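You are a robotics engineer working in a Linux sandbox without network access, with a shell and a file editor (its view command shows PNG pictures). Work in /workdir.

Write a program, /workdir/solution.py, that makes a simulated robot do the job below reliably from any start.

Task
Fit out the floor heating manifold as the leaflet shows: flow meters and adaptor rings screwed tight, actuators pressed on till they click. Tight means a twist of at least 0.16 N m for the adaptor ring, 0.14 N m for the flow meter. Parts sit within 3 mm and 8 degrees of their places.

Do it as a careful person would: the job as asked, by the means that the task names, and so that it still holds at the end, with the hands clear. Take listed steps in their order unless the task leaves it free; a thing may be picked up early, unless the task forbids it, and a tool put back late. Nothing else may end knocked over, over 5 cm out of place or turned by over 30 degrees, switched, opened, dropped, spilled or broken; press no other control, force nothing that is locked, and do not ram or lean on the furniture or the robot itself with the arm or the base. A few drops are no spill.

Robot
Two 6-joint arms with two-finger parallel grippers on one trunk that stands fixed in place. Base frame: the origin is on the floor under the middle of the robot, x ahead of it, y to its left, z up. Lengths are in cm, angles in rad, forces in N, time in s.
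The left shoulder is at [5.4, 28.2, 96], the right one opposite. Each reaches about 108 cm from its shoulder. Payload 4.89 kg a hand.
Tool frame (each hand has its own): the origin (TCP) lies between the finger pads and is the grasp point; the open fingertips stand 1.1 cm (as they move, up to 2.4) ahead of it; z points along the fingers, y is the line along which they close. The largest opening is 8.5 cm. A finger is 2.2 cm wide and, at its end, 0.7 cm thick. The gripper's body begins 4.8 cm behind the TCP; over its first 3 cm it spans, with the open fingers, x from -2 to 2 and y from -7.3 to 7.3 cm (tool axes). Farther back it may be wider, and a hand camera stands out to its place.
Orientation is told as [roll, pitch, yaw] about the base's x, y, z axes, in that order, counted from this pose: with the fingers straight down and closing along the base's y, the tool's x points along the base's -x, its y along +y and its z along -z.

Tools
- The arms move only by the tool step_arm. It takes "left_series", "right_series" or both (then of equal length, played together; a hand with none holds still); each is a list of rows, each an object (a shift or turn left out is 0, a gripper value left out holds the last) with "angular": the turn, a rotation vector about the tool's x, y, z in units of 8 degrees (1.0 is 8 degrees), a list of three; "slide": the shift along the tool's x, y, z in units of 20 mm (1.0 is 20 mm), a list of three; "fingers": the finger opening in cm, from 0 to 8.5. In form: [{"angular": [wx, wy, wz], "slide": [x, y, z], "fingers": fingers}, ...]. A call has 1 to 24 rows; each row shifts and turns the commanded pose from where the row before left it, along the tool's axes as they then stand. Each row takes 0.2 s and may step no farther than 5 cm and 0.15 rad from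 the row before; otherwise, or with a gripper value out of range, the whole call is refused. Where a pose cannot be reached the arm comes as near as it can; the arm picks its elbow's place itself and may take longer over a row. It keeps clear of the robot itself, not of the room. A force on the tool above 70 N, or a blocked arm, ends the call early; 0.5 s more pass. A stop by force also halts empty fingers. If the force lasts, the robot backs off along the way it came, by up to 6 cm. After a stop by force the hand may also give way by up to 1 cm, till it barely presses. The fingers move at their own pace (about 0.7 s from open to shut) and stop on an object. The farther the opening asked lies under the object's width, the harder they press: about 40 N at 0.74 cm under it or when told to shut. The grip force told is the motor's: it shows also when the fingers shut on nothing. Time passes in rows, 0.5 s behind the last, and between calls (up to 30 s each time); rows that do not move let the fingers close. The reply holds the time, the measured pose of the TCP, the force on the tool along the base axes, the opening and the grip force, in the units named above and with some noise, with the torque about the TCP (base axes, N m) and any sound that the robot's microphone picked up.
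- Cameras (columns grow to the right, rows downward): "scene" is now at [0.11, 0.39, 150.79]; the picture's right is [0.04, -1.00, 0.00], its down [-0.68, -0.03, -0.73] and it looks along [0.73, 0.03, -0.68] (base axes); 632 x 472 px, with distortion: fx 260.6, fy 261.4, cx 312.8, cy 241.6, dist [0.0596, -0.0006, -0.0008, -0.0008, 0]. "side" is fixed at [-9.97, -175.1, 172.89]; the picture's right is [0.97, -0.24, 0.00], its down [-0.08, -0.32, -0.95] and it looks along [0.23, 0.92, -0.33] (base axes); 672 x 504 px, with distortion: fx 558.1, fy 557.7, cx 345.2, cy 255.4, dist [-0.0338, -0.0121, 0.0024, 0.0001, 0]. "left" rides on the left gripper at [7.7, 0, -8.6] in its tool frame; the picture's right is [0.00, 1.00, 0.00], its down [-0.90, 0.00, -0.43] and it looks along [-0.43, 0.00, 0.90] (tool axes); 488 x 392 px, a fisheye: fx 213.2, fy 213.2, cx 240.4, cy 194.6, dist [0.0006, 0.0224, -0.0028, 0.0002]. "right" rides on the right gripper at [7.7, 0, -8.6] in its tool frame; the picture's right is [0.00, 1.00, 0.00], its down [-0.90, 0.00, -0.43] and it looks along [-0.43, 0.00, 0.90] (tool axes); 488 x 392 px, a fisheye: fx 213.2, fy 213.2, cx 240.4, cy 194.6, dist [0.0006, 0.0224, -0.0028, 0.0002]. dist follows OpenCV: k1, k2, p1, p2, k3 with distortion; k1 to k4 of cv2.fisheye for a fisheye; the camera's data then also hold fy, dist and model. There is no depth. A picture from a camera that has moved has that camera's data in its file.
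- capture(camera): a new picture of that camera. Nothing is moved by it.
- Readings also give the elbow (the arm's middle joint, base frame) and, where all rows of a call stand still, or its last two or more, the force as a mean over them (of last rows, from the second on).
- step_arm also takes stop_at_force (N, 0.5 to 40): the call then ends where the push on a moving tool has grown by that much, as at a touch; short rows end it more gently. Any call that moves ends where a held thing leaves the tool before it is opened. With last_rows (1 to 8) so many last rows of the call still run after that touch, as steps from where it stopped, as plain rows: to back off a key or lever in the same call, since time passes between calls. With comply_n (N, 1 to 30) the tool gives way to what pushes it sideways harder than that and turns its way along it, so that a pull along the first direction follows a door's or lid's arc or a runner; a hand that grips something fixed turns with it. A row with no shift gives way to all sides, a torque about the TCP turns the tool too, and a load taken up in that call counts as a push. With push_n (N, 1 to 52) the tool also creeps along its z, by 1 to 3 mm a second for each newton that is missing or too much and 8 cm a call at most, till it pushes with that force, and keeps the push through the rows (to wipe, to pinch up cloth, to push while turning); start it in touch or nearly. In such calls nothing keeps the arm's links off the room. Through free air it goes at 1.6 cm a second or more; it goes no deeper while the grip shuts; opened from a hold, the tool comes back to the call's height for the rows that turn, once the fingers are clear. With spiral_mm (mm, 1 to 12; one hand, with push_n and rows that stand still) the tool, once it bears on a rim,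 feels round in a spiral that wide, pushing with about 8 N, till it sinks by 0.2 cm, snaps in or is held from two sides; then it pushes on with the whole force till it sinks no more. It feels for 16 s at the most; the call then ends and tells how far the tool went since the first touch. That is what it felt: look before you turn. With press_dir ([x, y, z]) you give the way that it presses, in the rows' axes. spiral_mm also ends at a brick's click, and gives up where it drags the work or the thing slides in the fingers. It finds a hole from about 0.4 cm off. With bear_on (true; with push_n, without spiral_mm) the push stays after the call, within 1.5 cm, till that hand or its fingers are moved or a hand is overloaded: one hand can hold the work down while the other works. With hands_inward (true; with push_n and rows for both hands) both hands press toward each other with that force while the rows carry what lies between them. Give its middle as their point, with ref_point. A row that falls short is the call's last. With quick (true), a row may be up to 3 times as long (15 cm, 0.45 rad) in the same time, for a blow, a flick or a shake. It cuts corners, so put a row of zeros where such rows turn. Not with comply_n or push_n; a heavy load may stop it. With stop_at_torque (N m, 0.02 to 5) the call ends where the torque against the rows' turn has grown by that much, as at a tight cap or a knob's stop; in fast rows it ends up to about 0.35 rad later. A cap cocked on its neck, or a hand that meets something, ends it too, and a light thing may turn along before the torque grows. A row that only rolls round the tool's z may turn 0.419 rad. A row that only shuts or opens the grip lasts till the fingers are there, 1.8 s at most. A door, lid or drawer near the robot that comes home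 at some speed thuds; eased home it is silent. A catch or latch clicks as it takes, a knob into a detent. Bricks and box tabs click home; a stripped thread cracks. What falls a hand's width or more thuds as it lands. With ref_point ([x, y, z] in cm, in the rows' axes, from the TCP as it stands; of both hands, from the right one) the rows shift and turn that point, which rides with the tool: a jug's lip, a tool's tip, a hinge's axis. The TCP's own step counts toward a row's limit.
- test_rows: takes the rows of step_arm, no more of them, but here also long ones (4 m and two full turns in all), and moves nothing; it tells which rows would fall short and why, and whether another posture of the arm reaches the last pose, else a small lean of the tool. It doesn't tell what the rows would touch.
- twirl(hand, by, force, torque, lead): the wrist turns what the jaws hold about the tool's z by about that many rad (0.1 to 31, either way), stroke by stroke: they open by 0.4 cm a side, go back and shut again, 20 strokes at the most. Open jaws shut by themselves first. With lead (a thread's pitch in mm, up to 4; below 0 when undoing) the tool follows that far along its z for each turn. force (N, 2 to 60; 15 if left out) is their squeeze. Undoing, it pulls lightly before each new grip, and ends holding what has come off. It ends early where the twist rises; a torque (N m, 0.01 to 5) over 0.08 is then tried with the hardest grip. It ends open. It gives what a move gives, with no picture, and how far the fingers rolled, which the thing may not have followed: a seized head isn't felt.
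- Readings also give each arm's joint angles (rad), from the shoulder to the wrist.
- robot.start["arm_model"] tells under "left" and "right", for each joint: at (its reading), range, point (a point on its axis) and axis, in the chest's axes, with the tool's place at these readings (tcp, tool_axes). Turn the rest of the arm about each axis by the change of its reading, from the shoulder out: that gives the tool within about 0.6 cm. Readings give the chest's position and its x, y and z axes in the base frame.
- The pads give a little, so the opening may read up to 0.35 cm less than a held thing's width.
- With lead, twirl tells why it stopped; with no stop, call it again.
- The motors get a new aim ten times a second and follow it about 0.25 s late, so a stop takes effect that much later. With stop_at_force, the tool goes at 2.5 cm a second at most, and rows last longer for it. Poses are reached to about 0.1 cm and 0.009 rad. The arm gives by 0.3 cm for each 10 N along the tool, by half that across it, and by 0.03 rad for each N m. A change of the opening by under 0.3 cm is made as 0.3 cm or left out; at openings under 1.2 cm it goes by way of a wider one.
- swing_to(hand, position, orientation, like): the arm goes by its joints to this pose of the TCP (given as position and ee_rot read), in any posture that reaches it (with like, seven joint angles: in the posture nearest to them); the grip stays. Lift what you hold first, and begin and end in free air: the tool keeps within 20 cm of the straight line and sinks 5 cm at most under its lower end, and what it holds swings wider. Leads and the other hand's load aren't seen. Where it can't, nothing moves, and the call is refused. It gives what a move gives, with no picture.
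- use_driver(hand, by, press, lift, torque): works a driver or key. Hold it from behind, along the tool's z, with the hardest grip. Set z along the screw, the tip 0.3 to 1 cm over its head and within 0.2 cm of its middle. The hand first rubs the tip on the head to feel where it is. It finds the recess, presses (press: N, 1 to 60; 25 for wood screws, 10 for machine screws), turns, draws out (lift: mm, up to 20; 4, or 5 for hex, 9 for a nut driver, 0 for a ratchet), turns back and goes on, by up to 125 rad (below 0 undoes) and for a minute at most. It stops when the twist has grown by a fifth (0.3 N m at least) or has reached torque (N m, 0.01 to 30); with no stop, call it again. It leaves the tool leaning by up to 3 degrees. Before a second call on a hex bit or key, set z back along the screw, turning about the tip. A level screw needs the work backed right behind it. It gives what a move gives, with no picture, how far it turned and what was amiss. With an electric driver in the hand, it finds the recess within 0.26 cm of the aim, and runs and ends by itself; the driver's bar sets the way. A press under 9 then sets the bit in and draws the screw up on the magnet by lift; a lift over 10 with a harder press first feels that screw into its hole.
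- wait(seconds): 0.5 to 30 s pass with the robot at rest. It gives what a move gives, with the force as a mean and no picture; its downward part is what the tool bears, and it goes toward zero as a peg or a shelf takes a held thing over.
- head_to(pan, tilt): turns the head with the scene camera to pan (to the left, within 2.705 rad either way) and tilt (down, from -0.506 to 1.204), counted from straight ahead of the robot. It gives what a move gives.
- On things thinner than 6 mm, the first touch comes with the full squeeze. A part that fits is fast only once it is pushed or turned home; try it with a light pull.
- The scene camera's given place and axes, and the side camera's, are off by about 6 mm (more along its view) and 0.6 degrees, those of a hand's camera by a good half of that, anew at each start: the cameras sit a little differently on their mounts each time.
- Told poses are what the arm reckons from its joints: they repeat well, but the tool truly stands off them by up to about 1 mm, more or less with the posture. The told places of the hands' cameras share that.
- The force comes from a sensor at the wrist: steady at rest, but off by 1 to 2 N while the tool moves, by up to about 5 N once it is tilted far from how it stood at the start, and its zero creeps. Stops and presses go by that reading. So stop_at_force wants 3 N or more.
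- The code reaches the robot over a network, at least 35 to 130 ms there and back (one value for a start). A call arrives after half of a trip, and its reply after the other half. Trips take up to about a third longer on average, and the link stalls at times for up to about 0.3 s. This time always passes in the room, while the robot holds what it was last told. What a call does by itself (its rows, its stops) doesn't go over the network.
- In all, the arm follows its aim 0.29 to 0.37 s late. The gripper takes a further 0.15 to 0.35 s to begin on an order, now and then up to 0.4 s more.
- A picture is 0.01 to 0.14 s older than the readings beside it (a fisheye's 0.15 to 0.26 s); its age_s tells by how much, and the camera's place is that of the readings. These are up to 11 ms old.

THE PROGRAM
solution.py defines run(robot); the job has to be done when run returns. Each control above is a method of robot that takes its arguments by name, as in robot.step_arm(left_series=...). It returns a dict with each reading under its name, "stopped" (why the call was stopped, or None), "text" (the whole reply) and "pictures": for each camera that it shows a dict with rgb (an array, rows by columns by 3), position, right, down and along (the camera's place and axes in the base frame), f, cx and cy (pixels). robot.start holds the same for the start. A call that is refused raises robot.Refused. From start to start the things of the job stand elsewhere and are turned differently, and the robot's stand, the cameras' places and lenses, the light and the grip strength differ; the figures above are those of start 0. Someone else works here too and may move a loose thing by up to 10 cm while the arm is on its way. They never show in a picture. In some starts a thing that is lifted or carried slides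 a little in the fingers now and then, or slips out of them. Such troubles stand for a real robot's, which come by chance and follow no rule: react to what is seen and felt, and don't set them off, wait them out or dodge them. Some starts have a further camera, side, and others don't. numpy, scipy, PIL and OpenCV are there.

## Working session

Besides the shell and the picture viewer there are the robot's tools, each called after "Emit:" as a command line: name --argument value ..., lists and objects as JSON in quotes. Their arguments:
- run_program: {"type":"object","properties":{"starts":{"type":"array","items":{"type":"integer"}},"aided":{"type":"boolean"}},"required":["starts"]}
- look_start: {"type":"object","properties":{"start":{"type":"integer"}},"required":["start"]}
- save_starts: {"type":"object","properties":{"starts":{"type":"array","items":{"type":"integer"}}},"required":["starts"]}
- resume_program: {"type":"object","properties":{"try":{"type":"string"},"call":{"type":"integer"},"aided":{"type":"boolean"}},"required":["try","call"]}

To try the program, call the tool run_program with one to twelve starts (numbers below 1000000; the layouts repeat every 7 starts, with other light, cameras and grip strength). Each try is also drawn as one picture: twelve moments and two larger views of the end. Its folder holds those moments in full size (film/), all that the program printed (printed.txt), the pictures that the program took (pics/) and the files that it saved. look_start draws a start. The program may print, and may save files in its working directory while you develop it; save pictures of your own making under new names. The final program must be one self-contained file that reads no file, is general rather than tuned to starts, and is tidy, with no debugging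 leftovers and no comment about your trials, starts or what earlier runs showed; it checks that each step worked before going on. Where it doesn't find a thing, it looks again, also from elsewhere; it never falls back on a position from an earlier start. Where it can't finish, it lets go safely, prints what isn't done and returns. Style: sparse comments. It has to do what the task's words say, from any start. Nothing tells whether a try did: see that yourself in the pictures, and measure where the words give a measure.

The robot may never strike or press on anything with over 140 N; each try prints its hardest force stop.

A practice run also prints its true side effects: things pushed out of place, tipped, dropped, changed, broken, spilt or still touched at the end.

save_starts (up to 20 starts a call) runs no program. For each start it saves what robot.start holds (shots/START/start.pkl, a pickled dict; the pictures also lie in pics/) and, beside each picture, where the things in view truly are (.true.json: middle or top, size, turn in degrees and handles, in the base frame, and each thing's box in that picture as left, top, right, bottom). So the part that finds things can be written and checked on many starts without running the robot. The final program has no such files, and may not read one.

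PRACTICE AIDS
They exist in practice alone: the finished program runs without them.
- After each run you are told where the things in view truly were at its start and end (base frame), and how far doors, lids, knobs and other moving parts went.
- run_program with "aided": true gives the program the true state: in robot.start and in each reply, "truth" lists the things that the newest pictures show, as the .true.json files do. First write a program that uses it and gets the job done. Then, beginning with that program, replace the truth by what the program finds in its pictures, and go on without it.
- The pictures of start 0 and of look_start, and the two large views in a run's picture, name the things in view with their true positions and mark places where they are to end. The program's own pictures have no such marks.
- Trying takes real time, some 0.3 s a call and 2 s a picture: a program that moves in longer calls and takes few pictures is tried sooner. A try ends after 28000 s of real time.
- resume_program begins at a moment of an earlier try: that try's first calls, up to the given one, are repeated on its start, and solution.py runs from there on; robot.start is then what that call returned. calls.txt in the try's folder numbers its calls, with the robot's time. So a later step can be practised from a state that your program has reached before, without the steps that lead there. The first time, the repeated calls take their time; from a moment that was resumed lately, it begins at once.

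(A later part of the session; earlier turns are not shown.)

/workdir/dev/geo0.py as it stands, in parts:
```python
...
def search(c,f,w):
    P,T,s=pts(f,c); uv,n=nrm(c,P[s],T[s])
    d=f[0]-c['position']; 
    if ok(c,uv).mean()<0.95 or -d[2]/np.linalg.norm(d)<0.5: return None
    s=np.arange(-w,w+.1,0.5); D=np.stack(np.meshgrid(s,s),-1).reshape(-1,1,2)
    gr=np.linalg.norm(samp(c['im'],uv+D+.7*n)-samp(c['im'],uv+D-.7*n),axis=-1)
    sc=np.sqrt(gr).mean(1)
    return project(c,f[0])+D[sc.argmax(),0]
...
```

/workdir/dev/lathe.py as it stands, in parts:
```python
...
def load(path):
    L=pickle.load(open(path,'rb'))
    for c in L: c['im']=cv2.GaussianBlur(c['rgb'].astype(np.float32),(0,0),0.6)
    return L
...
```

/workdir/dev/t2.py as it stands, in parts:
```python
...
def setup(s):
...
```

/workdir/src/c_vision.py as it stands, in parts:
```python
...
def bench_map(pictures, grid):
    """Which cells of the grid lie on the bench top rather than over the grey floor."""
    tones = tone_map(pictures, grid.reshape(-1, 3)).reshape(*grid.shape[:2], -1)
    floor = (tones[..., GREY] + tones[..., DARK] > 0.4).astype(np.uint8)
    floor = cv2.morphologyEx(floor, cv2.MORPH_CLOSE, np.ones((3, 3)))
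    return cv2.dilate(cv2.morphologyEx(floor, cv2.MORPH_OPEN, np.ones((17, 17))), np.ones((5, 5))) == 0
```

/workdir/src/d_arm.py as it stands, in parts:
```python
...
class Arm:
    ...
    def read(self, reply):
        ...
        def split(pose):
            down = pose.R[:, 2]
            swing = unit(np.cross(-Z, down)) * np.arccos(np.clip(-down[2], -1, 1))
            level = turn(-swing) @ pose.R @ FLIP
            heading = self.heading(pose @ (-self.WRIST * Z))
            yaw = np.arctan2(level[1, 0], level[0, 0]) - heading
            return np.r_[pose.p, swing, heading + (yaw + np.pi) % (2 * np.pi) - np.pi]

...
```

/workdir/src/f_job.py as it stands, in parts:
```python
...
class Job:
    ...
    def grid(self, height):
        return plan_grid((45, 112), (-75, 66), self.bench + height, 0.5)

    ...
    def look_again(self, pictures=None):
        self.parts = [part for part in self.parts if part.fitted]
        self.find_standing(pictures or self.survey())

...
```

```bash
cd /workdir/dev; cat > t9.py <<'EOF'
from t2 import *
class FR:
    def __init__(s,n): s.start=pickle.load(open('/workdir/shots/%d/start.pkl'%n,'rb'))
import lib
for s in map(int,sys.argv[1:]):
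    A,P,M,T=setup(s); J=Job(FR(s)); J.manifold=M; out=[]
    def note(*a):
        d=min((np.hypot(*(a[2][:2]-c[:2])),n) for c,n in T.items())
        out.append('%s%.2f%s'%(a[1].split()[-1][:3],a[3],'' if d[0]<.4 and a[1] in d[1] else '!%s'%a[2][:2].round()))
    lib.note=note
    J.on_bench=bench_map(P,J.grid(0)); J.look_again(P)
    print(s,len(J.parts),' '.join(out[-8:]), [o for o in out if '!' in o])
EOF
python t9.py 0 1 2 3 4 5 6 7 8 9 10 11
```

```text
0 17 act1.07 col1.05 col1.01 the0.96 ins0.94 met0.86 met0.85 met0.85![ 98. -30.] ['met0.85![ 98. -30.]']
1 17 col0.96 the0.94 col0.93 rin0.91 col0.91 act0.88 act0.84 met0.82 ['met1.07![ 85. -25.]']
2 17 col1.00 col0.98 col0.97 ins0.95 met0.95 the0.94 met0.90![ 95. -35.] act0.82 ['met0.90![ 95. -35.]']
3 17 the1.11 ins1.11 col1.06 col1.01 col1.00 met0.87 met0.81![ 93. -38.] met0.79 ['met0.81![ 93. -38.]']
4 17 the1.09 the1.08 col1.02 col1.01 col1.01 met0.85 met0.83![ 97. -44.] met0.81 ['met0.83![ 97. -44.]']
5 17 col0.96 met0.92 col0.92 ins0.91 met0.90 act0.89![90. 22.] act0.82 act0.81![97. 14.] ['rin1.07![74.  8.]', 'rin1.04![67. 15.]', 'act0.89![90. 22.]', 'act0.81![97. 14.]']
6 17 col1.03 col1.03 col1.02 ins1.01 act0.97 the0.97 met0.96 met0.87 ['met1.06![ 94. -30.]']
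7 16 the0.93 rin0.93 act0.91 ins0.91 the0.90 col0.86 act0.78 act0.73 ['met0.98![ 98. -30.]']
8 17 act1.04 rin1.04 col1.04 col1.02 met0.99 act0.98 ins0.96 met0.85 ['met1.08![ 84. -25.]']
9 17 ins1.12 col1.08 col1.06 col1.06 act1.03 met1.01 met0.98 met0.85![ 95. -35.] ['met0.85![ 95. -35.]']
10 16 ins0.98 the0.98 met0.95 met0.94![ 93. -38.] the0.93 act0.91 col0.90 col0.87 ['met0.94![ 93. -38.]']
11 17 the1.07 col1.05 ins1.04 col1.04 col1.03 met0.80![ 97. -44.] met0.80 met0.78 ['met0.80![ 97. -44.]']
```

Emit:
run_program --starts '[12,13,14,15,16,17,18,19]' --aided true

```text
start 12: the program ran to its end; ended at 603 s after 295 calls; force stops 0; side effects: none; picture: runs/012_start12/film.png
truly, at the start (base frame, cm): valve insert middle [74.2, 13.0, 75.5], turned -112.0 degrees; locking collar middle [77.7, -38.4, 75.1], turned -87.0 degrees; valve insert middle [82.4, -3.2, 75.5], turned -56.0 degrees; locking collar middle [65.3, -40.1, 75.1], turned -74.0 degrees; valve insert middle [67.5, 3.0, 75.5], turned -60.0 degrees; locking collar middle [78.9, -59.3, 75.1], turned -98.0 degrees; red thermometer middle [88.1, -47.8, 76.2], turned -71.0 degrees; blue thermometer middle [85.8, -41.1, 76.2], turned -71.0 degrees; adaptor ring middle [67.7, 15.4, 74.9], turned -62.0 degrees; zone actuator middle [90.0, 21.7, 76.6], turned -72.0 degrees; flow meter middle [90.3, -37.5, 78.8], turned -71.0 degrees; adaptor ring middle [86.2, 10.5, 74.9], turned -93.0 degrees; zone actuator middle [97.3, 13.9, 76.6], turned -64.0 degrees; flow meter middle [92.1, -42.7, 78.8], turned -71.0 degrees; adaptor ring middle [74.7, 7.5, 74.9], turned -100.0 degrees; zone actuator middle [90.7, 1.2, 76.6], turned -97.0 degrees
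truly, at the end (base frame, cm): valve insert middle [74.2, 12.9, 75.5], turned -108.0 degrees; locking collar middle [77.8, -38.4, 75.1], turned -87.0 degrees; valve insert middle [82.4, -3.2, 75.5], turned -56.0 degrees; locking collar middle [65.4, -40.1, 75.1], turned -73.0 degrees; valve insert middle [67.4, 2.9, 75.5], turned -60.0 degrees; locking collar middle [78.9, -59.3, 75.1], turned -98.0 degrees; red thermometer middle [88.0, -47.7, 76.2], turned -76.0 degrees; blue thermometer middle [85.8, -41.1, 76.2], turned -77.0 degrees; adaptor ring middle [67.6, 15.3, 74.9], turned -61.0 degrees; zone actuator middle [90.1, 21.9, 76.6], turned -72.0 degrees; flow meter middle [90.3, -37.5, 78.8], turned -72.0 degrees; adaptor ring middle [86.2, 10.5, 74.9], turned -101.0 degrees; zone actuator middle [97.3, 14.0, 76.6], turned -63.0 degrees; flow meter middle [92.1, -42.6, 78.8], turned -70.0 degrees; adaptor ring middle [74.8, 7.5, 74.9], turned -99.0 degrees; zone actuator middle [90.7, 1.3, 76.6], turned -96.0 degrees

start 13: the program ran to its end; ended at 603 s after 321 calls; force stops 0; side effects: none; picture: runs/012_start13/film.png
truly, at the start (base frame, cm): valve insert middle [65.4, 31.7, 75.5], turned -105.0 degrees; locking collar middle [67.7, -10.9, 75.1], turned -98.0 degrees; valve insert middle [67.2, 16.9, 75.5], turned -56.0 degrees; locking collar middle [69.7, -17.8, 75.1], turned -70.0 degrees; valve insert middle [74.4, 17.9, 75.5], turned -64.0 degrees; locking collar middle [80.5, -22.6, 75.1], turned -66.0 degrees; red thermometer middle [90.3, -25.6, 76.2], turned -127.0 degrees; blue thermometer middle [94.4, -20.0, 76.2], turned -127.0 degrees; adaptor ring middle [74.0, 43.7, 74.9], turned -67.0 degrees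; zone actuator middle [89.3, 39.9, 76.6], turned -98.0 degrees; flow meter middle [100.0, -21.7, 78.8], turned -127.0 degrees; adaptor ring middle [76.1, 32.2, 74.9], turned -85.0 degrees; zone actuator middle [88.6, 33.2, 76.6], turned -112.0 degrees; flow meter middle [96.8, -26.1, 78.8], turned -127.0 degrees; adaptor ring middle [69.7, 24.0, 74.9], turned -76.0 degrees; zone actuator middle [97.3, 26.8, 76.6], turned -69.0 degrees
truly, at the end (base frame, cm): valve insert middle [65.5, 31.7, 75.5], turned -105.0 degrees; locking collar middle [67.7, -10.9, 75.1], turned -99.0 degrees; valve insert middle [67.2, 16.8, 75.5], turned -56.0 degrees; locking collar middle [69.7, -17.8, 75.1], turned -70.0 degrees; valve insert middle [74.4, 17.9, 75.5], turned -64.0 degrees; locking collar middle [80.5, -22.6, 75.1], turned -67.0 degrees; red thermometer middle [90.2, -25.6, 76.2], turned -126.0 degrees; blue thermometer middle [94.3, -20.0, 76.2], turned -127.0 degrees; adaptor ring middle [74.0, 43.7, 74.9], turned -67.0 degrees; zone actuator middle [89.2, 39.9, 76.6], turned -98.0 degrees; flow meter middle [100.0, -21.7, 78.8], turned -127.0 degrees; adaptor ring middle [81.4, 32.7, 74.9], turned -87.0 degrees; zone actuator middle [88.6, 33.3, 76.6], turned -111.0 degrees; flow meter middle [96.7, -26.1, 78.8], turned -126.0 degrees; adaptor ring middle [69.7, 24.0, 74.9], turned -77.0 degrees; zone actuator middle [97.3, 26.8, 76.6], turned -68.0 degrees

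start 14: the program ran to its end; ended at 597 s after 321 calls; force stops 0; side effects: none; picture: runs/012_start14/film.png
truly, at the start (base frame, cm): valve insert middle [72.6, 37.0, 75.5], turned -69.0 degrees; locking collar middle [80.4, -22.7, 75.1], turned -83.0 degrees; valve insert middle [64.1, 27.3, 75.5], turned -83.0 degrees; locking collar middle [73.1, -26.3, 75.1], turned -100.0 degrees; valve insert middle [73.1, 10.7, 75.5], turned -54.0 degrees; locking collar middle [68.3, -33.7, 75.1], turned -51.0 degrees; red thermometer middle [92.7, -26.7, 76.2], turned -101.0 degrees; blue thermometer middle [94.0, -19.9, 76.2], turned -101.0 degrees; adaptor ring middle [73.2, 43.7, 74.9], turned -122.0 degrees; zone actuator middle [94.7, 29.6, 76.6], turned -71.0 degrees; flow meter middle [99.8, -18.9, 78.8], turned -101.0 degrees; adaptor ring middle [72.0, 26.7, 74.9], turned -103.0 degrees; zone actuator middle [90.1, 36.6, 76.6], turned -111.0 degrees; flow meter middle [98.8, -24.3, 78.8], turned -101.0 degrees; adaptor ring middle [81.3, 19.7, 74.9], turned -63.0 degrees; zone actuator middle [86.3, 29.2, 76.6], turned -91.0 degrees
truly, at the end (base frame, cm): valve insert middle [72.6, 37.0, 75.5], turned -68.0 degrees; locking collar middle [80.5, -22.7, 75.1], turned -83.0 degrees; valve insert middle [64.2, 27.3, 75.5], turned -83.0 degrees; locking collar middle [73.0, -26.2, 75.1], turned -99.0 degrees; valve insert middle [73.1, 10.7, 75.5], turned -54.0 degrees; locking collar middle [68.4, -33.7, 75.1], turned -52.0 degrees; red thermometer middle [92.8, -26.7, 76.2], turned -101.0 degrees; blue thermometer middle [94.1, -19.8, 76.2], turned -99.0 degrees; adaptor ring middle [73.2, 43.7, 74.9], turned -123.0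 degrees; zone actuator middle [94.7, 29.6, 76.6], turned -71.0 degrees; flow meter middle [99.8, -18.9, 78.8], turned -101.0 degrees; adaptor ring middle [72.0, 26.6, 74.9], turned -103.0 degrees; zone actuator middle [90.0, 36.7, 76.6], turned -110.0 degrees; flow meter middle [98.8, -24.3, 78.8], turned -100.0 degrees; adaptor ring middle [81.4, 19.8, 74.9], turned -63.0 degrees; zone actuator middle [81.4, 35.0, 76.6], turned -92.0 degrees

start 15: the program ran to its end; ended at 599 s after 322 calls; force stops 0; side effects: none; picture: runs/012_start15/film.png
truly, at the start (base frame, cm): valve insert middle [73.5, 49.5, 75.5], turned -106.0 degrees; locking collar middle [71.3, -4.0, 75.1], turned -69.0 degrees; valve insert middle [66.3, 36.3, 75.5], turned -73.0 degrees; locking collar middle [68.6, -12.9, 75.1], turned -84.0 degrees; valve insert middle [67.8, 23.2, 75.5], turned -68.0 degrees; locking collar middle [72.4, -28.3, 75.1], turned -98.0 degrees; red thermometer middle [79.5, -22.1, 76.2], turned -103.0 degrees; blue thermometer middle [81.1, -15.2, 76.2], turned -103.0 degrees; adaptor ring middle [85.0, 51.1, 74.9], turned -103.0 degrees; zone actuator middle [96.5, 37.2, 76.6], turned -58.0 degrees; flow meter middle [86.9, -14.5, 78.8], turned -103.0 degrees; adaptor ring middle [79.4, 44.4, 74.9], turned -107.0 degrees; zone actuator middle [92.4, 46.6, 76.6], turned -86.0 degrees; flow meter middle [85.7, -19.8, 78.8], turned -103.0 degrees; adaptor ring middle [73.4, 34.3, 74.9], turned -108.0 degrees; zone actuator middle [83.6, 24.9, 76.6], turned -67.0 degrees
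truly, at the end (base frame, cm): valve insert middle [73.6, 49.5, 75.5], turned -107.0 degrees; locking collar middle [71.4, -4.0, 75.1], turned -68.0 degrees; valve insert middle [66.3, 36.3, 75.5], turned -73.0 degrees; locking collar middle [68.6, -12.9, 75.1], turned -85.0 degrees; valve insert middle [63.3, 17.6, 75.5], turned -64.0 degrees; locking collar middle [72.4, -28.3, 75.1], turned -98.0 degrees; red thermometer middle [79.6, -22.0, 76.2], turned -102.0 degrees; blue thermometer middle [81.1, -15.2, 76.2], turned -102.0 degrees; adaptor ring middle [85.0, 51.1, 74.9], turned -103.0 degrees; zone actuator middle [96.5, 37.3, 76.6], turned -59.0 degrees; flow meter middle [86.9, -14.4, 78.8], turned -103.0 degrees; adaptor ring middle [79.3, 44.4, 74.9], turned -108.0 degrees; zone actuator middle [92.3, 46.6, 76.6], turned -86.0 degrees; flow meter middle [85.7, -19.9, 78.8], turned -103.0 degrees; adaptor ring middle [73.4, 34.3, 74.9], turned -109.0 degrees; zone actuator middle [83.6, 24.9, 76.6], turned -67.0 degrees

start 16: the program ran to its end; ended at 614 s after 348 calls; force stops 0; side effects: none; picture: runs/012_start16/film.png
truly, at the start (base frame, cm): valve insert middle [73.7, 33.1, 75.5], turned -104.0 degrees; locking collar middle [71.3, -13.6, 75.1], turned -115.0 degrees; valve insert middle [72.7, 25.2, 75.5], turned -127.0 degrees; locking collar middle [77.0, -21.7, 75.1], turned -71.0 degrees; valve insert middle [73.5, 13.0, 75.5], turned -76.0 degrees; locking collar middle [69.1, -24.8, 75.1], turned -61.0 degrees; red thermometer middle [88.8, -35.0, 76.2], turned -70.0 degrees; blue thermometer middle [86.4, -28.5, 76.2], turned -70.0 degrees; adaptor ring middle [70.8, 40.4, 74.9], turned -115.0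 degrees; zone actuator middle [86.7, 41.4, 76.6], turned -56.0 degrees; flow meter middle [90.9, -24.7, 78.8], turned -70.0 degrees; adaptor ring middle [79.6, 36.4, 74.9], turned -98.0 degrees; zone actuator middle [100.1, 26.9, 76.6], turned -71.0 degrees; flow meter middle [92.8, -29.9, 78.8], turned -70.0 degrees; adaptor ring middle [67.2, 16.4, 74.9], turned -63.0 degrees; zone actuator middle [86.5, 29.9, 76.6], turned -78.0 degrees
truly, at the end (base frame, cm): valve insert middle [73.7, 33.2, 75.5], turned -104.0 degrees; locking collar middle [69.8, -6.4, 75.1], turned -120.0 degrees; valve insert middle [72.7, 25.2, 75.5], turned -126.0 degrees; locking collar middle [77.0, -21.7, 75.1], turned -71.0 degrees; valve insert middle [73.5, 12.9, 75.5], turned -75.0 degrees; locking collar middle [69.2, -24.8, 75.1], turned -66.0 degrees; red thermometer middle [88.8, -35.0, 76.2], turned -71.0 degrees; blue thermometer middle [86.5, -28.4, 76.2], turned -66.0 degrees; adaptor ring middle [70.8, 40.5, 74.9], turned -115.0 degrees; zone actuator middle [86.8, 41.4, 76.6], turned -56.0 degrees; flow meter middle [90.9, -24.8, 78.8], turned -74.0 degrees; adaptor ring middle [79.6, 36.4, 74.9], turned -98.0 degrees; zone actuator middle [101.1, 26.8, 76.6], turned -44.0 degrees; flow meter middle [92.7, -29.9, 78.8], turned -71.0 degrees; adaptor ring middle [67.3, 16.4, 74.9], turned -62.0 degrees; zone actuator middle [86.5, 30.0, 76.6], turned -77.0 degrees

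start 17: the program ran to its end; ended at 589 s after 325 calls; force stops 0; side effects: none; picture: runs/012_start17/film.png
truly, at the start (base frame, cm): valve insert middle [67.7, 36.3, 75.5], turned -84.0 degrees; locking collar middle [84.7, -17.8, 75.1], turned -74.0 degrees; valve insert middle [72.3, 31.0, 75.5], turned -107.0 degrees; locking collar middle [76.4, -18.4, 75.1], turned -87.0 degrees; valve insert middle [68.0, 11.5, 75.5], turned -105.0 degrees; locking collar middle [73.9, -23.4, 75.1], turned -88.0 degrees; red thermometer middle [87.4, -36.0, 76.2], turned -94.0 degrees; blue thermometer middle [87.8, -29.0, 76.2], turned -94.0 degrees; adaptor ring middle [82.3, 42.9, 74.9], turned -63.0 degrees; zone actuator middle [99.6, 29.5, 76.6], turned -102.0 degrees; flow meter middle [93.4, -27.4, 78.8], turned -94.0 degrees; adaptor ring middle [78.0, 34.8, 74.9], turned -73.0 degrees; zone actuator middle [86.5, 34.1, 76.6], turned -91.0 degrees; flow meter middle [93.1, -32.8, 78.8], turned -94.0 degrees; adaptor ring middle [72.2, 17.7, 74.9], turned -66.0 degrees; zone actuator middle [88.9, 24.1, 76.6], turned -52.0 degrees
truly, at the end (base frame, cm): valve insert middle [67.8, 36.2, 75.5], turned -84.0 degrees; locking collar middle [84.7, -17.9, 75.1], turned -73.0 degrees; valve insert middle [72.2, 31.0, 75.5], turned -107.0 degrees; locking collar middle [76.4, -18.4, 75.1], turned -87.0 degrees; valve insert middle [68.1, 11.5, 75.5], turned -105.0 degrees; locking collar middle [73.9, -23.4, 75.1], turned -88.0 degrees; red thermometer middle [87.3, -36.0, 76.2], turned -93.0 degrees; blue thermometer middle [87.8, -28.9, 76.2], turned -90.0 degrees; adaptor ring middle [82.3, 42.9, 74.9], turned -63.0 degrees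; zone actuator middle [99.5, 29.5, 76.6], turned -103.0 degrees; flow meter middle [93.4, -27.3, 78.8], turned -94.0 degrees; adaptor ring middle [78.0, 34.9, 74.9], turned -76.0 degrees; zone actuator middle [86.6, 34.2, 76.6], turned -91.0 degrees; flow meter middle [93.0, -32.9, 78.8], turned -95.0 degrees; adaptor ring middle [72.2, 17.6, 74.9], turned -66.0 degrees; zone actuator middle [86.8, 25.4, 76.2], turned -121.0 degrees

start 18: the program ran to its end; ended at 607 s after 326 calls; force stops 0; side effects: none; picture: runs/012_start18/film.png
truly, at the start (base frame, cm): valve insert middle [73.7, 26.2, 75.5], turned -115.0 degrees; locking collar middle [64.7, -31.8, 75.1], turned -82.0 degrees; valve insert middle [74.8, 19.1, 75.5], turned -84.0 degrees; locking collar middle [77.5, -27.6, 75.1], turned -64.0 degrees; valve insert middle [84.2, 4.3, 75.5], turned -100.0 degrees; locking collar middle [79.9, -35.6, 75.1], turned -102.0 degrees; red thermometer middle [91.3, -41.3, 76.2], turned -95.0 degrees; blue thermometer middle [91.9, -34.3, 76.2], turned -95.0 degrees; adaptor ring middle [87.4, 20.7, 74.9], turned -79.0 degrees; zone actuator middle [88.2, 30.2, 76.6], turned -79.0 degrees; flow meter middle [97.5, -32.8, 78.8], turned -95.0 degrees; adaptor ring middle [74.0, 9.6, 74.9], turned -111.0 degrees; zone actuator middle [98.4, 18.9, 76.6], turned -118.0 degrees; flow meter middle [97.1, -38.3, 78.8], turned -95.0 degrees; adaptor ring middle [82.0, 9.7, 74.9], turned -115.0 degrees; zone actuator middle [88.6, 10.3, 76.6], turned -93.0 degrees
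truly, at the end (base frame, cm): valve insert middle [73.7, 26.2, 75.5], turned -115.0 degrees; locking collar middle [64.8, -31.7, 75.1], turned -82.0 degrees; valve insert middle [74.8, 19.1, 75.5], turned -84.0 degrees; locking collar middle [77.5, -27.7, 75.1], turned -65.0 degrees; valve insert middle [84.2, 4.3, 75.5], turned -100.0 degrees; locking collar middle [80.0, -35.7, 75.1], turned -102.0 degrees; red thermometer middle [91.3, -41.3, 76.2], turned -95.0 degrees; blue thermometer middle [92.0, -34.3, 76.2], turned -95.0 degrees; adaptor ring middle [87.4, 20.7, 74.9], turned -79.0 degrees; zone actuator middle [88.2, 30.2, 76.6], turned -79.0 degrees; flow meter middle [97.6, -32.8, 78.8], turned -100.0 degrees; adaptor ring middle [74.1, 9.6, 74.9], turned -111.0 degrees; zone actuator middle [90.8, 15.4, 76.6], turned -120.0 degrees; flow meter middle [97.1, -38.3, 78.8], turned -95.0 degrees; adaptor ring middle [81.9, 9.7, 74.9], turned -115.0 degrees; zone actuator middle [88.6, 10.3, 76.6], turned -93.0 degrees

start 19: the program ran to its end; ended at 562 s after 302 calls; force stops 0; side effects: none; picture: runs/012_start19/film.png
truly, at the start (base frame, cm): valve insert middle [74.2, 13.0, 75.5], turned -112.0 degrees; locking collar middle [77.7, -38.4, 75.1], turned -87.0 degrees; locking collar middle [65.3, -40.1, 75.1], turned -74.0 degrees; valve insert middle [67.5, 3.0, 75.5], turned -60.0 degrees; locking collar middle [78.9, -59.3, 75.1], turned -98.0 degrees; red thermometer middle [88.1, -47.8, 76.2], turned -71.0 degrees; blue thermometer middle [85.8, -41.1, 76.2], turned -71.0 degrees; adaptor ring middle [67.7, 15.4, 74.9], turned -62.0 degrees; zone actuator middle [90.0, 21.7, 76.6], turned -72.0 degrees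; flow meter middle [90.3, -37.5, 78.8], turned -71.0 degrees; adaptor ring middle [86.2, 10.5, 74.9], turned -93.0 degrees; zone actuator middle [97.3, 13.9, 76.6], turned -64.0 degrees; flow meter middle [92.1, -42.7, 78.8], turned -71.0 degrees; adaptor ring middle [74.7, 7.5, 74.9], turned -100.0 degrees; zone actuator middle [90.7, 1.2, 76.6], turned -97.0 degrees; flow meter middle [93.9, -47.9, 78.8], turned -71.0 degrees
truly, at the end (base frame, cm): valve insert middle [74.2, 13.1, 75.5], turned -112.0 degrees; locking collar middle [77.9, -38.4, 75.1], turned -87.0 degrees; locking collar middle [65.2, -40.1, 75.1], turned -71.0 degrees; valve insert middle [67.5, 2.9, 75.5], turned -63.0 degrees; locking collar middle [79.0, -59.3, 75.1], turned -87.0 degrees; red thermometer middle [88.2, -47.8, 76.2], turned -72.0 degrees; blue thermometer middle [85.7, -41.1, 76.2], turned -74.0 degrees; adaptor ring middle [67.7, 15.4, 74.9], turned -62.0 degrees; zone actuator middle [89.1, 27.5, 76.6], turned -72.0 degrees; flow meter middle [90.3, -37.4, 78.8], turned -71.0 degrees; adaptor ring middle [86.1, 10.5, 74.9], turned -93.0 degrees; zone actuator middle [97.3, 14.0, 76.6], turned -61.0 degrees; flow meter middle [92.1, -42.7, 78.8], turned -71.0 degrees; adaptor ring middle [74.7, 7.5, 74.9], turned -93.0 degrees; zone actuator middle [90.7, 1.2, 76.6], turned -97.0 degrees; flow meter middle [94.0, -47.9, 78.8], turned -71.0 degrees
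```

```bash
cd /workdir/runs; python - <<'EOF'
import re,glob,numpy as np
for s in range(12,20):
    L=open('012_start%d/notes.txt'%s).read().split('\n')
    print('== start',s)
    for i,l in enumerate(L):
        show=any(k in l for k in ('TROUBLE',' now',' then','NOPLAN','heard','left the','parts','calibrated'))
        m=re.search(r'(over|back).*TRUE \[(.*)\] tilt (\d+)',l)
        if m:
            v=np.array(m[2].split(),float)
            show=np.abs(v).max()>0.2 or int(m[3])>2
            if show and m[1]=='over': print('     ',L[i-1][:100])
        if show and 'calibrated' not in l: print(re.sub(r'; the commanded.*?(heard|$)',r' \1',l)[:150])
EOF
```

```text
== start 12
  71.9 #41 p21 parts 17
       135.5 #67 p28 hold [-0.   -0.09 -0.06] 0.79
 135.5 #67 p28 over adaptor ring 3.83 TRUE [-0.09 -0.07  0.22] tilt 1 yaw -125.0
 139.3 #69 p29 back adaptor ring 3.83 TRUE [-0.07 -0.11  0.22] tilt 0 yaw -99.0
       233.6 #115 p40 hold [-0.06  0.2   0.04] 0.69
 233.6 #115 p40 over flow meter 2.49 TRUE [ -0.18 -10.13 -10.34] tilt 0 yaw -71.0
 236.9 #117 p41 back flow meter 2.49 TRUE [-2.02  5.1  -2.43] tilt 0 yaw -71.0
 323.1 #164 p53 back adaptor ring 3.83 TRUE [-0.13 -0.22  0.01] tilt 1 yaw -62.0
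       381.4 #194 p60 hold [-0.14  0.06  0.11] 0.7
 381.4 #194 p60 over actuator 4.21 TRUE [ 0.08 -0.1   0.23] tilt 0 yaw -100.0
 385.6 #196 p61 back actuator 4.21 TRUE [ 0.09 -0.11  0.27] tilt 1 yaw -72.0
       413.6 #210 p64 hold [ 0.07  0.06 -0.  ] 0.58
 413.6 #210 p64 over flow meter 2.49 TRUE [-0.06 -0.13 -0.44] tilt 0 yaw -46.0
 416.9 #212 p65 back flow meter 2.49 TRUE [-0.09 -0.09 -0.44] tilt 1 yaw -70.0
 418.9 #213 p65     [reply] stopped in row 6 (right hand): the force on the tool changed by as much as was asked 
 445.3 #228 p69     [reply] stopped in row 7 (right hand): the force on the tool changed by as much as was asked 
 448.9 #230 p69 NOPLAN valve insert
       484.2 #241 p72 hold [-0.29 -0.01 -0.15] 0.72
 484.2 #241 p72 over adaptor ring 3.8 TRUE [ 0.13 -0.11  0.23] tilt 0 yaw -118.0
 487.6 #243 p73 back adaptor ring 3.8 TRUE [ 0.16 -0.1   0.25] tilt 1 yaw -101.0
       548.9 #273 p80 hold [ 0.17 -0.23  0.05] 0.66
 548.9 #273 p80 over actuator 4.29 TRUE [-0.05 -0.03  0.21] tilt 0 yaw -58.0
 595.6 #292 p85     [reply] stopped in row 8 (right hand): the force on the tool changed by as much as was asked 
== start 13
  70.0 #41 p21 parts 17
 136.0 #70 p29     [reply] stopped in row 8 (right hand): the force on the tool changed by as much as was asked 
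       220.8 #115 p40 hold [-0.02  0.1   0.06] 0.7
 220.8 #115 p40 over flow meter 2.48 TRUE [  9.31 -14.27 -10.36] tilt 0 yaw -127.0
 224.3 #117 p41 back flow meter 2.48 TRUE [ 3.15  4.46 -2.59] tilt 0 yaw -127.0
       246.7 #130 p44 hold [ 0.06 -0.06  0.05] 0.76
 246.7 #130 p44 over red thermometer 3.96 TRUE [-0.24 -0.08 -0.  ] tilt 0 yaw -104.0
 250.7 #132 p45 back red thermometer 3.96 TRUE [-0.24 -0.01 -0.01] tilt 1 yaw -126.0
 297.6 #157 p50 TROUBLE the fingers missed the adaptor ring [76.17 32.17 74.02] tool [76.23 32.16 76.64] 0.0
 297.6 #158 p51    now TRUE [ 5.13  0.53 -0.07] tilt 0 yaw -87.0
 301.3 #161 p52    then TRUE [ 5.13  0.53 -0.07] tilt 0 yaw -87.0
 321.2 #178 p62 parts 17
       468.4 #251 p81 hold [ 0.16 -0.07  0.37] 0.56
 468.4 #251 p81 over valve insert 2.09 TRUE [-0.04 -0.03 -0.21] tilt 0 yaw -126.0
 473.9 #254 p82     [reply] stopped in row 7 (left hand): the force on the tool changed by as much as was asked 
== start 14
  67.9 #41 p21 parts 17
       220.9 #115 p40 hold [-0.1   0.07  0.02] 0.74
 220.9 #115 p40 over flow meter 2.48 TRUE [  9.33 -11.44 -10.34] tilt 0 yaw -101.0
 224.3 #117 p41 back flow meter 2.48 TRUE [ 1.07  5.43 -2.39] tilt 0 yaw -101.0
 357.2 #189 p58 TROUBLE the fingers missed the actuator [86.09 29.18 73.92] tool [86.12 29.18 78.79] 0.0
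 357.2 #190 p59    now TRUE [-4.69  5.72  0.14] tilt 0 yaw -92.0
 360.8 #193 p60    then TRUE [-4.69  5.72  0.14] tilt 0 yaw -92.0
 380.4 #210 p70 parts 17
 439.5 #238 p78     [reply] stopped in row 4 (right hand): the force on the tool changed by as much as was asked 
       554.2 #299 p93 hold [-0.11 -0.05 -0.14] 0.51
 554.2 #299 p93 over actuator 4.29 TRUE [ 0.21 -0.06  0.16] tilt 0 yaw -114.0
 557.4 #301 p94 back actuator 4.29 TRUE [ 0.26 -0.01  0.17] tilt 0 yaw -92.0
== start 15
  68.4 #41 p21 parts 17
  93.4 #46 p22 TROUBLE the fingers missed the valve insert [67.8  23.21 73.96] tool [67.68 23.15 78.39] 0.0
  93.4 #47 p23    now TRUE [-4.5  -5.61  0.04] tilt 0 yaw -64.0
  97.4 #50 p24    then TRUE [-4.5  -5.61  0.04] tilt 0 yaw -64.0
 118.5 #67 p34 parts 17
       235.1 #125 p49 hold [-0.12  0.03  0.  ] 0.72
 235.1 #125 p49 over flow meter 2.48 TRUE [ -3.75 -16.93 -10.37] tilt 0 yaw -103.0
 238.7 #127 p50 back flow meter 2.48 TRUE [ 1.07  5.49 -2.51] tilt 0 yaw -103.0
 240.6 #128 p50     [reply] stopped in row 6 (right hand): the force on the tool changed by as much as was asked 
 498.0 #271 p86     [reply] stopped in row 7 (left hand): the force on the tool changed by as much as was asked 
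 556.8 #302 p94 back actuator 4.25 TRUE [ 0.21 -0.01  0.09] tilt 1 yaw -67.0
== start 16
  66.5 #41 p21 parts 17
 125.8 #69 p29 back adaptor ring 3.84 TRUE [-0.05  0.06  0.24] tilt 0 yaw -63.0
 143.4 #78 p30 TROUBLE the fingers missed the locking collar [ 71.3  -13.64  73.92] tool [ 71.08 -13.62  77.15] 0.0
 143.4 #79 p31    now TRUE [-1.5   7.24  0.08] tilt 0 yaw -121.0
 147.0 #82 p32    then TRUE [-1.5   7.24  0.08] tilt 0 yaw -121.0
 165.9 #99 p42 parts 17
       193.9 #109 p45 hold [-0.11 -0.04  0.01] 0.65
 193.9 #109 p45 over actuator 4.28 TRUE [ 0.21 -0.08  0.01] tilt 0 yaw -104.0
 200.4 #112 p46     [reply] stopped in row 8 (left hand): the force on the tool changed by as much as was asked 
 220.4 #123 p48     [reply] stopped in row 4 (right hand): the held thing left the tool 
 220.4 #123 p48 TROUBLE the flow meter slipped out of the fingers [ 90.99 -24.79  75.52] tool [ 90.76 -24.81  82.26] 1.56
 220.4 #124 p49    now TRUE [-0.09 -0.01  0.08] tilt 0 yaw -74.0
 223.9 #127 p50    then TRUE [-0.09 -0.01  0.08] tilt 0 yaw -74.0
 242.9 #144 p60 parts 17
       384.2 #218 p79 hold [-0.08 -0.14 -0.  ] 0.66
 384.2 #218 p79 over actuator 4.23 TRUE [ 0.23 -0.08  0.08] tilt 0 yaw -87.0
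 388.0 #220 p80 back actuator 4.23 TRUE [0.25 0.09 0.1 ] tilt 0 yaw -56.0
       414.0 #234 p83 hold [-0.04  0.14  0.05] 0.77
 414.0 #234 p83 over flow meter 2.45 TRUE [  0.51 -23.27 -10.18] tilt 0 yaw -74.0
 417.7 #236 p84 back flow meter 2.45 TRUE [-1.9   5.22 -2.44] tilt 0 yaw -70.0
 444.8 #252 p88     [reply] stopped in row 3 (right hand): the force on the tool changed by as much as was asked 
 548.9 #311 p102     [reply] stopped in row 4 (left hand): the held thing left the tool 
 548.9 #311 p102 TROUBLE the actuator slipped out of the fingers [100.07  26.93  73.92] tool [99.7  27.03 81.41] 2.64
 548.9 #312 p103    now TRUE [ 0.93 -0.03  0.14] tilt 0 yaw -45.0
 552.6 #315 p104    then TRUE [ 1.03 -0.13  0.14] tilt 0 yaw -44.0
 571.9 #332 p114 parts 17
== start 17
  67.7 #41 p21 parts 17
       209.8 #115 p40 hold [-0.01  0.1  -0.  ] 0.75
 209.8 #115 p40 over flow meter 2.48 TRUE [  2.84 -19.96 -10.47] tilt 0 yaw -94.0
 213.5 #117 p41 back flow meter 2.48 TRUE [ 0.3   5.5  -2.49] tilt 0 yaw -94.0
       292.9 #162 p52 hold [-0.03 -0.18 -0.14] 0.67
 292.9 #162 p52 over adaptor ring 3.89 TRUE [-0.03  0.03  0.22] tilt 1 yaw -99.0
 350.3 #193 p59     [reply] stopped in row 5 (left hand): the held thing left the tool 
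 350.3 #193 p59 TROUBLE the actuator slipped out of the fingers [88.88 24.2  73.97] tool [87.09 19.42 91.64] 0.0
 350.3 #194 p60    now TRUE [-2.08  1.2  -0.31] tilt 90 yaw -121.0
 353.8 #197 p61    then TRUE [-2.08  1.2  -0.31] tilt 90 yaw -121.0
 373.4 #214 p71 parts 16
 433.2 #242 p79     [reply] stopped in row 7 (right hand): the force on the tool changed by as much as was asked 
== start 18
  69.2 #42 p21 parts 17
 172.5 #92 p34 TROUBLE the actuator is no longer where it was [98.4  19.   73.93] tool [97.9  19.09 85.43] 7.03
 172.5 #93 p35    now TRUE [-7.5  -3.6   0.13] tilt 0 yaw -120.0
 176.1 #96 p36    then TRUE [-7.5  -3.6   0.13] tilt 0 yaw -120.0
 195.8 #113 p46 parts 17
       224.8 #123 p49 hold [-0.05 -0.    0.04] 0.68
 224.8 #123 p49 over flow meter 2.48 TRUE [  6.94 -15.36 -10.24] tilt 0 yaw -95.0
 228.3 #125 p50 back flow meter 2.48 TRUE [ 0.57  5.39 -2.42] tilt 0 yaw -95.0
 313.5 #173 p62     [reply] stopped in row 8 (left hand): the force on the tool changed by as much as was asked 
 439.7 #241 p79 TROUBLE the valve insert is no longer where it was [84.2   4.3  73.93] tool [84.17  4.3  85.82] 7.08
 439.7 #242 p80    now TRUE [0.   0.   0.07] tilt 0 yaw -100.0
 443.3 #245 p81    then TRUE [0.   0.   0.07] tilt 0 yaw -100.0
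 463.1 #262 p91 parts 17
 569.1 #306 p103 back actuator 4.28 TRUE [-0.03 -0.05  0.22] tilt 0 yaw -120.0
       595.1 #320 p106 hold [ 0.06 -0.04  0.05] 0.64
 595.1 #320 p106 over flow meter 2.48 TRUE [-0.22 -0.1   0.1 ] tilt 0 yaw -48.0
 600.2 #323 p107     [reply] stopped in row 5 (right hand): the force on the tool changed by as much as was asked 
== start 19
  66.5 #41 p21 parts 17
 158.3 #85 p33 back locking collar 3.32 TRUE [0.04 0.06 0.27] tilt 0 yaw -88.0
       217.8 #115 p40 hold [-0.07  0.15  0.05] 0.69
 217.8 #115 p40 over flow meter 2.48 TRUE [ -0.16  -9.87 -10.27] tilt 0 yaw -71.0
 247.2 #133 p45     [reply] stopped in row 3 (right hand): the force on the tool changed by as much as was asked 
 274.3 #149 p49     [reply] stopped in row 8 (right hand): the force on the tool changed by as much as was asked 
       323.5 #178 p56 hold [-0.17 -0.09  0.02] 0.76
 323.5 #178 p56 over locking collar 3.28 TRUE [0.02 0.09 0.39] tilt 0 yaw -56.0
 326.9 #180 p57 back locking collar 3.28 TRUE [-0.    0.09  0.59] tilt 1 yaw -72.0
 339.0 #186 p58 TROUBLE the actuator is no longer where it was [90.1  21.6  73.92] tool [89.58 21.69 85.48] 7.04
 339.0 #187 p59    now TRUE [-0.9   5.8   0.14] tilt 0 yaw -73.0
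 342.3 #190 p60    then TRUE [-0.9   5.8   0.14] tilt 0 yaw -73.0
 361.3 #207 p70 parts 17
 393.9 #220 p74     [reply] stopped in row 7 (right hand): the force on the tool changed by as much as was asked 
 421.7 #237 p78 NOPLAN valve insert
```

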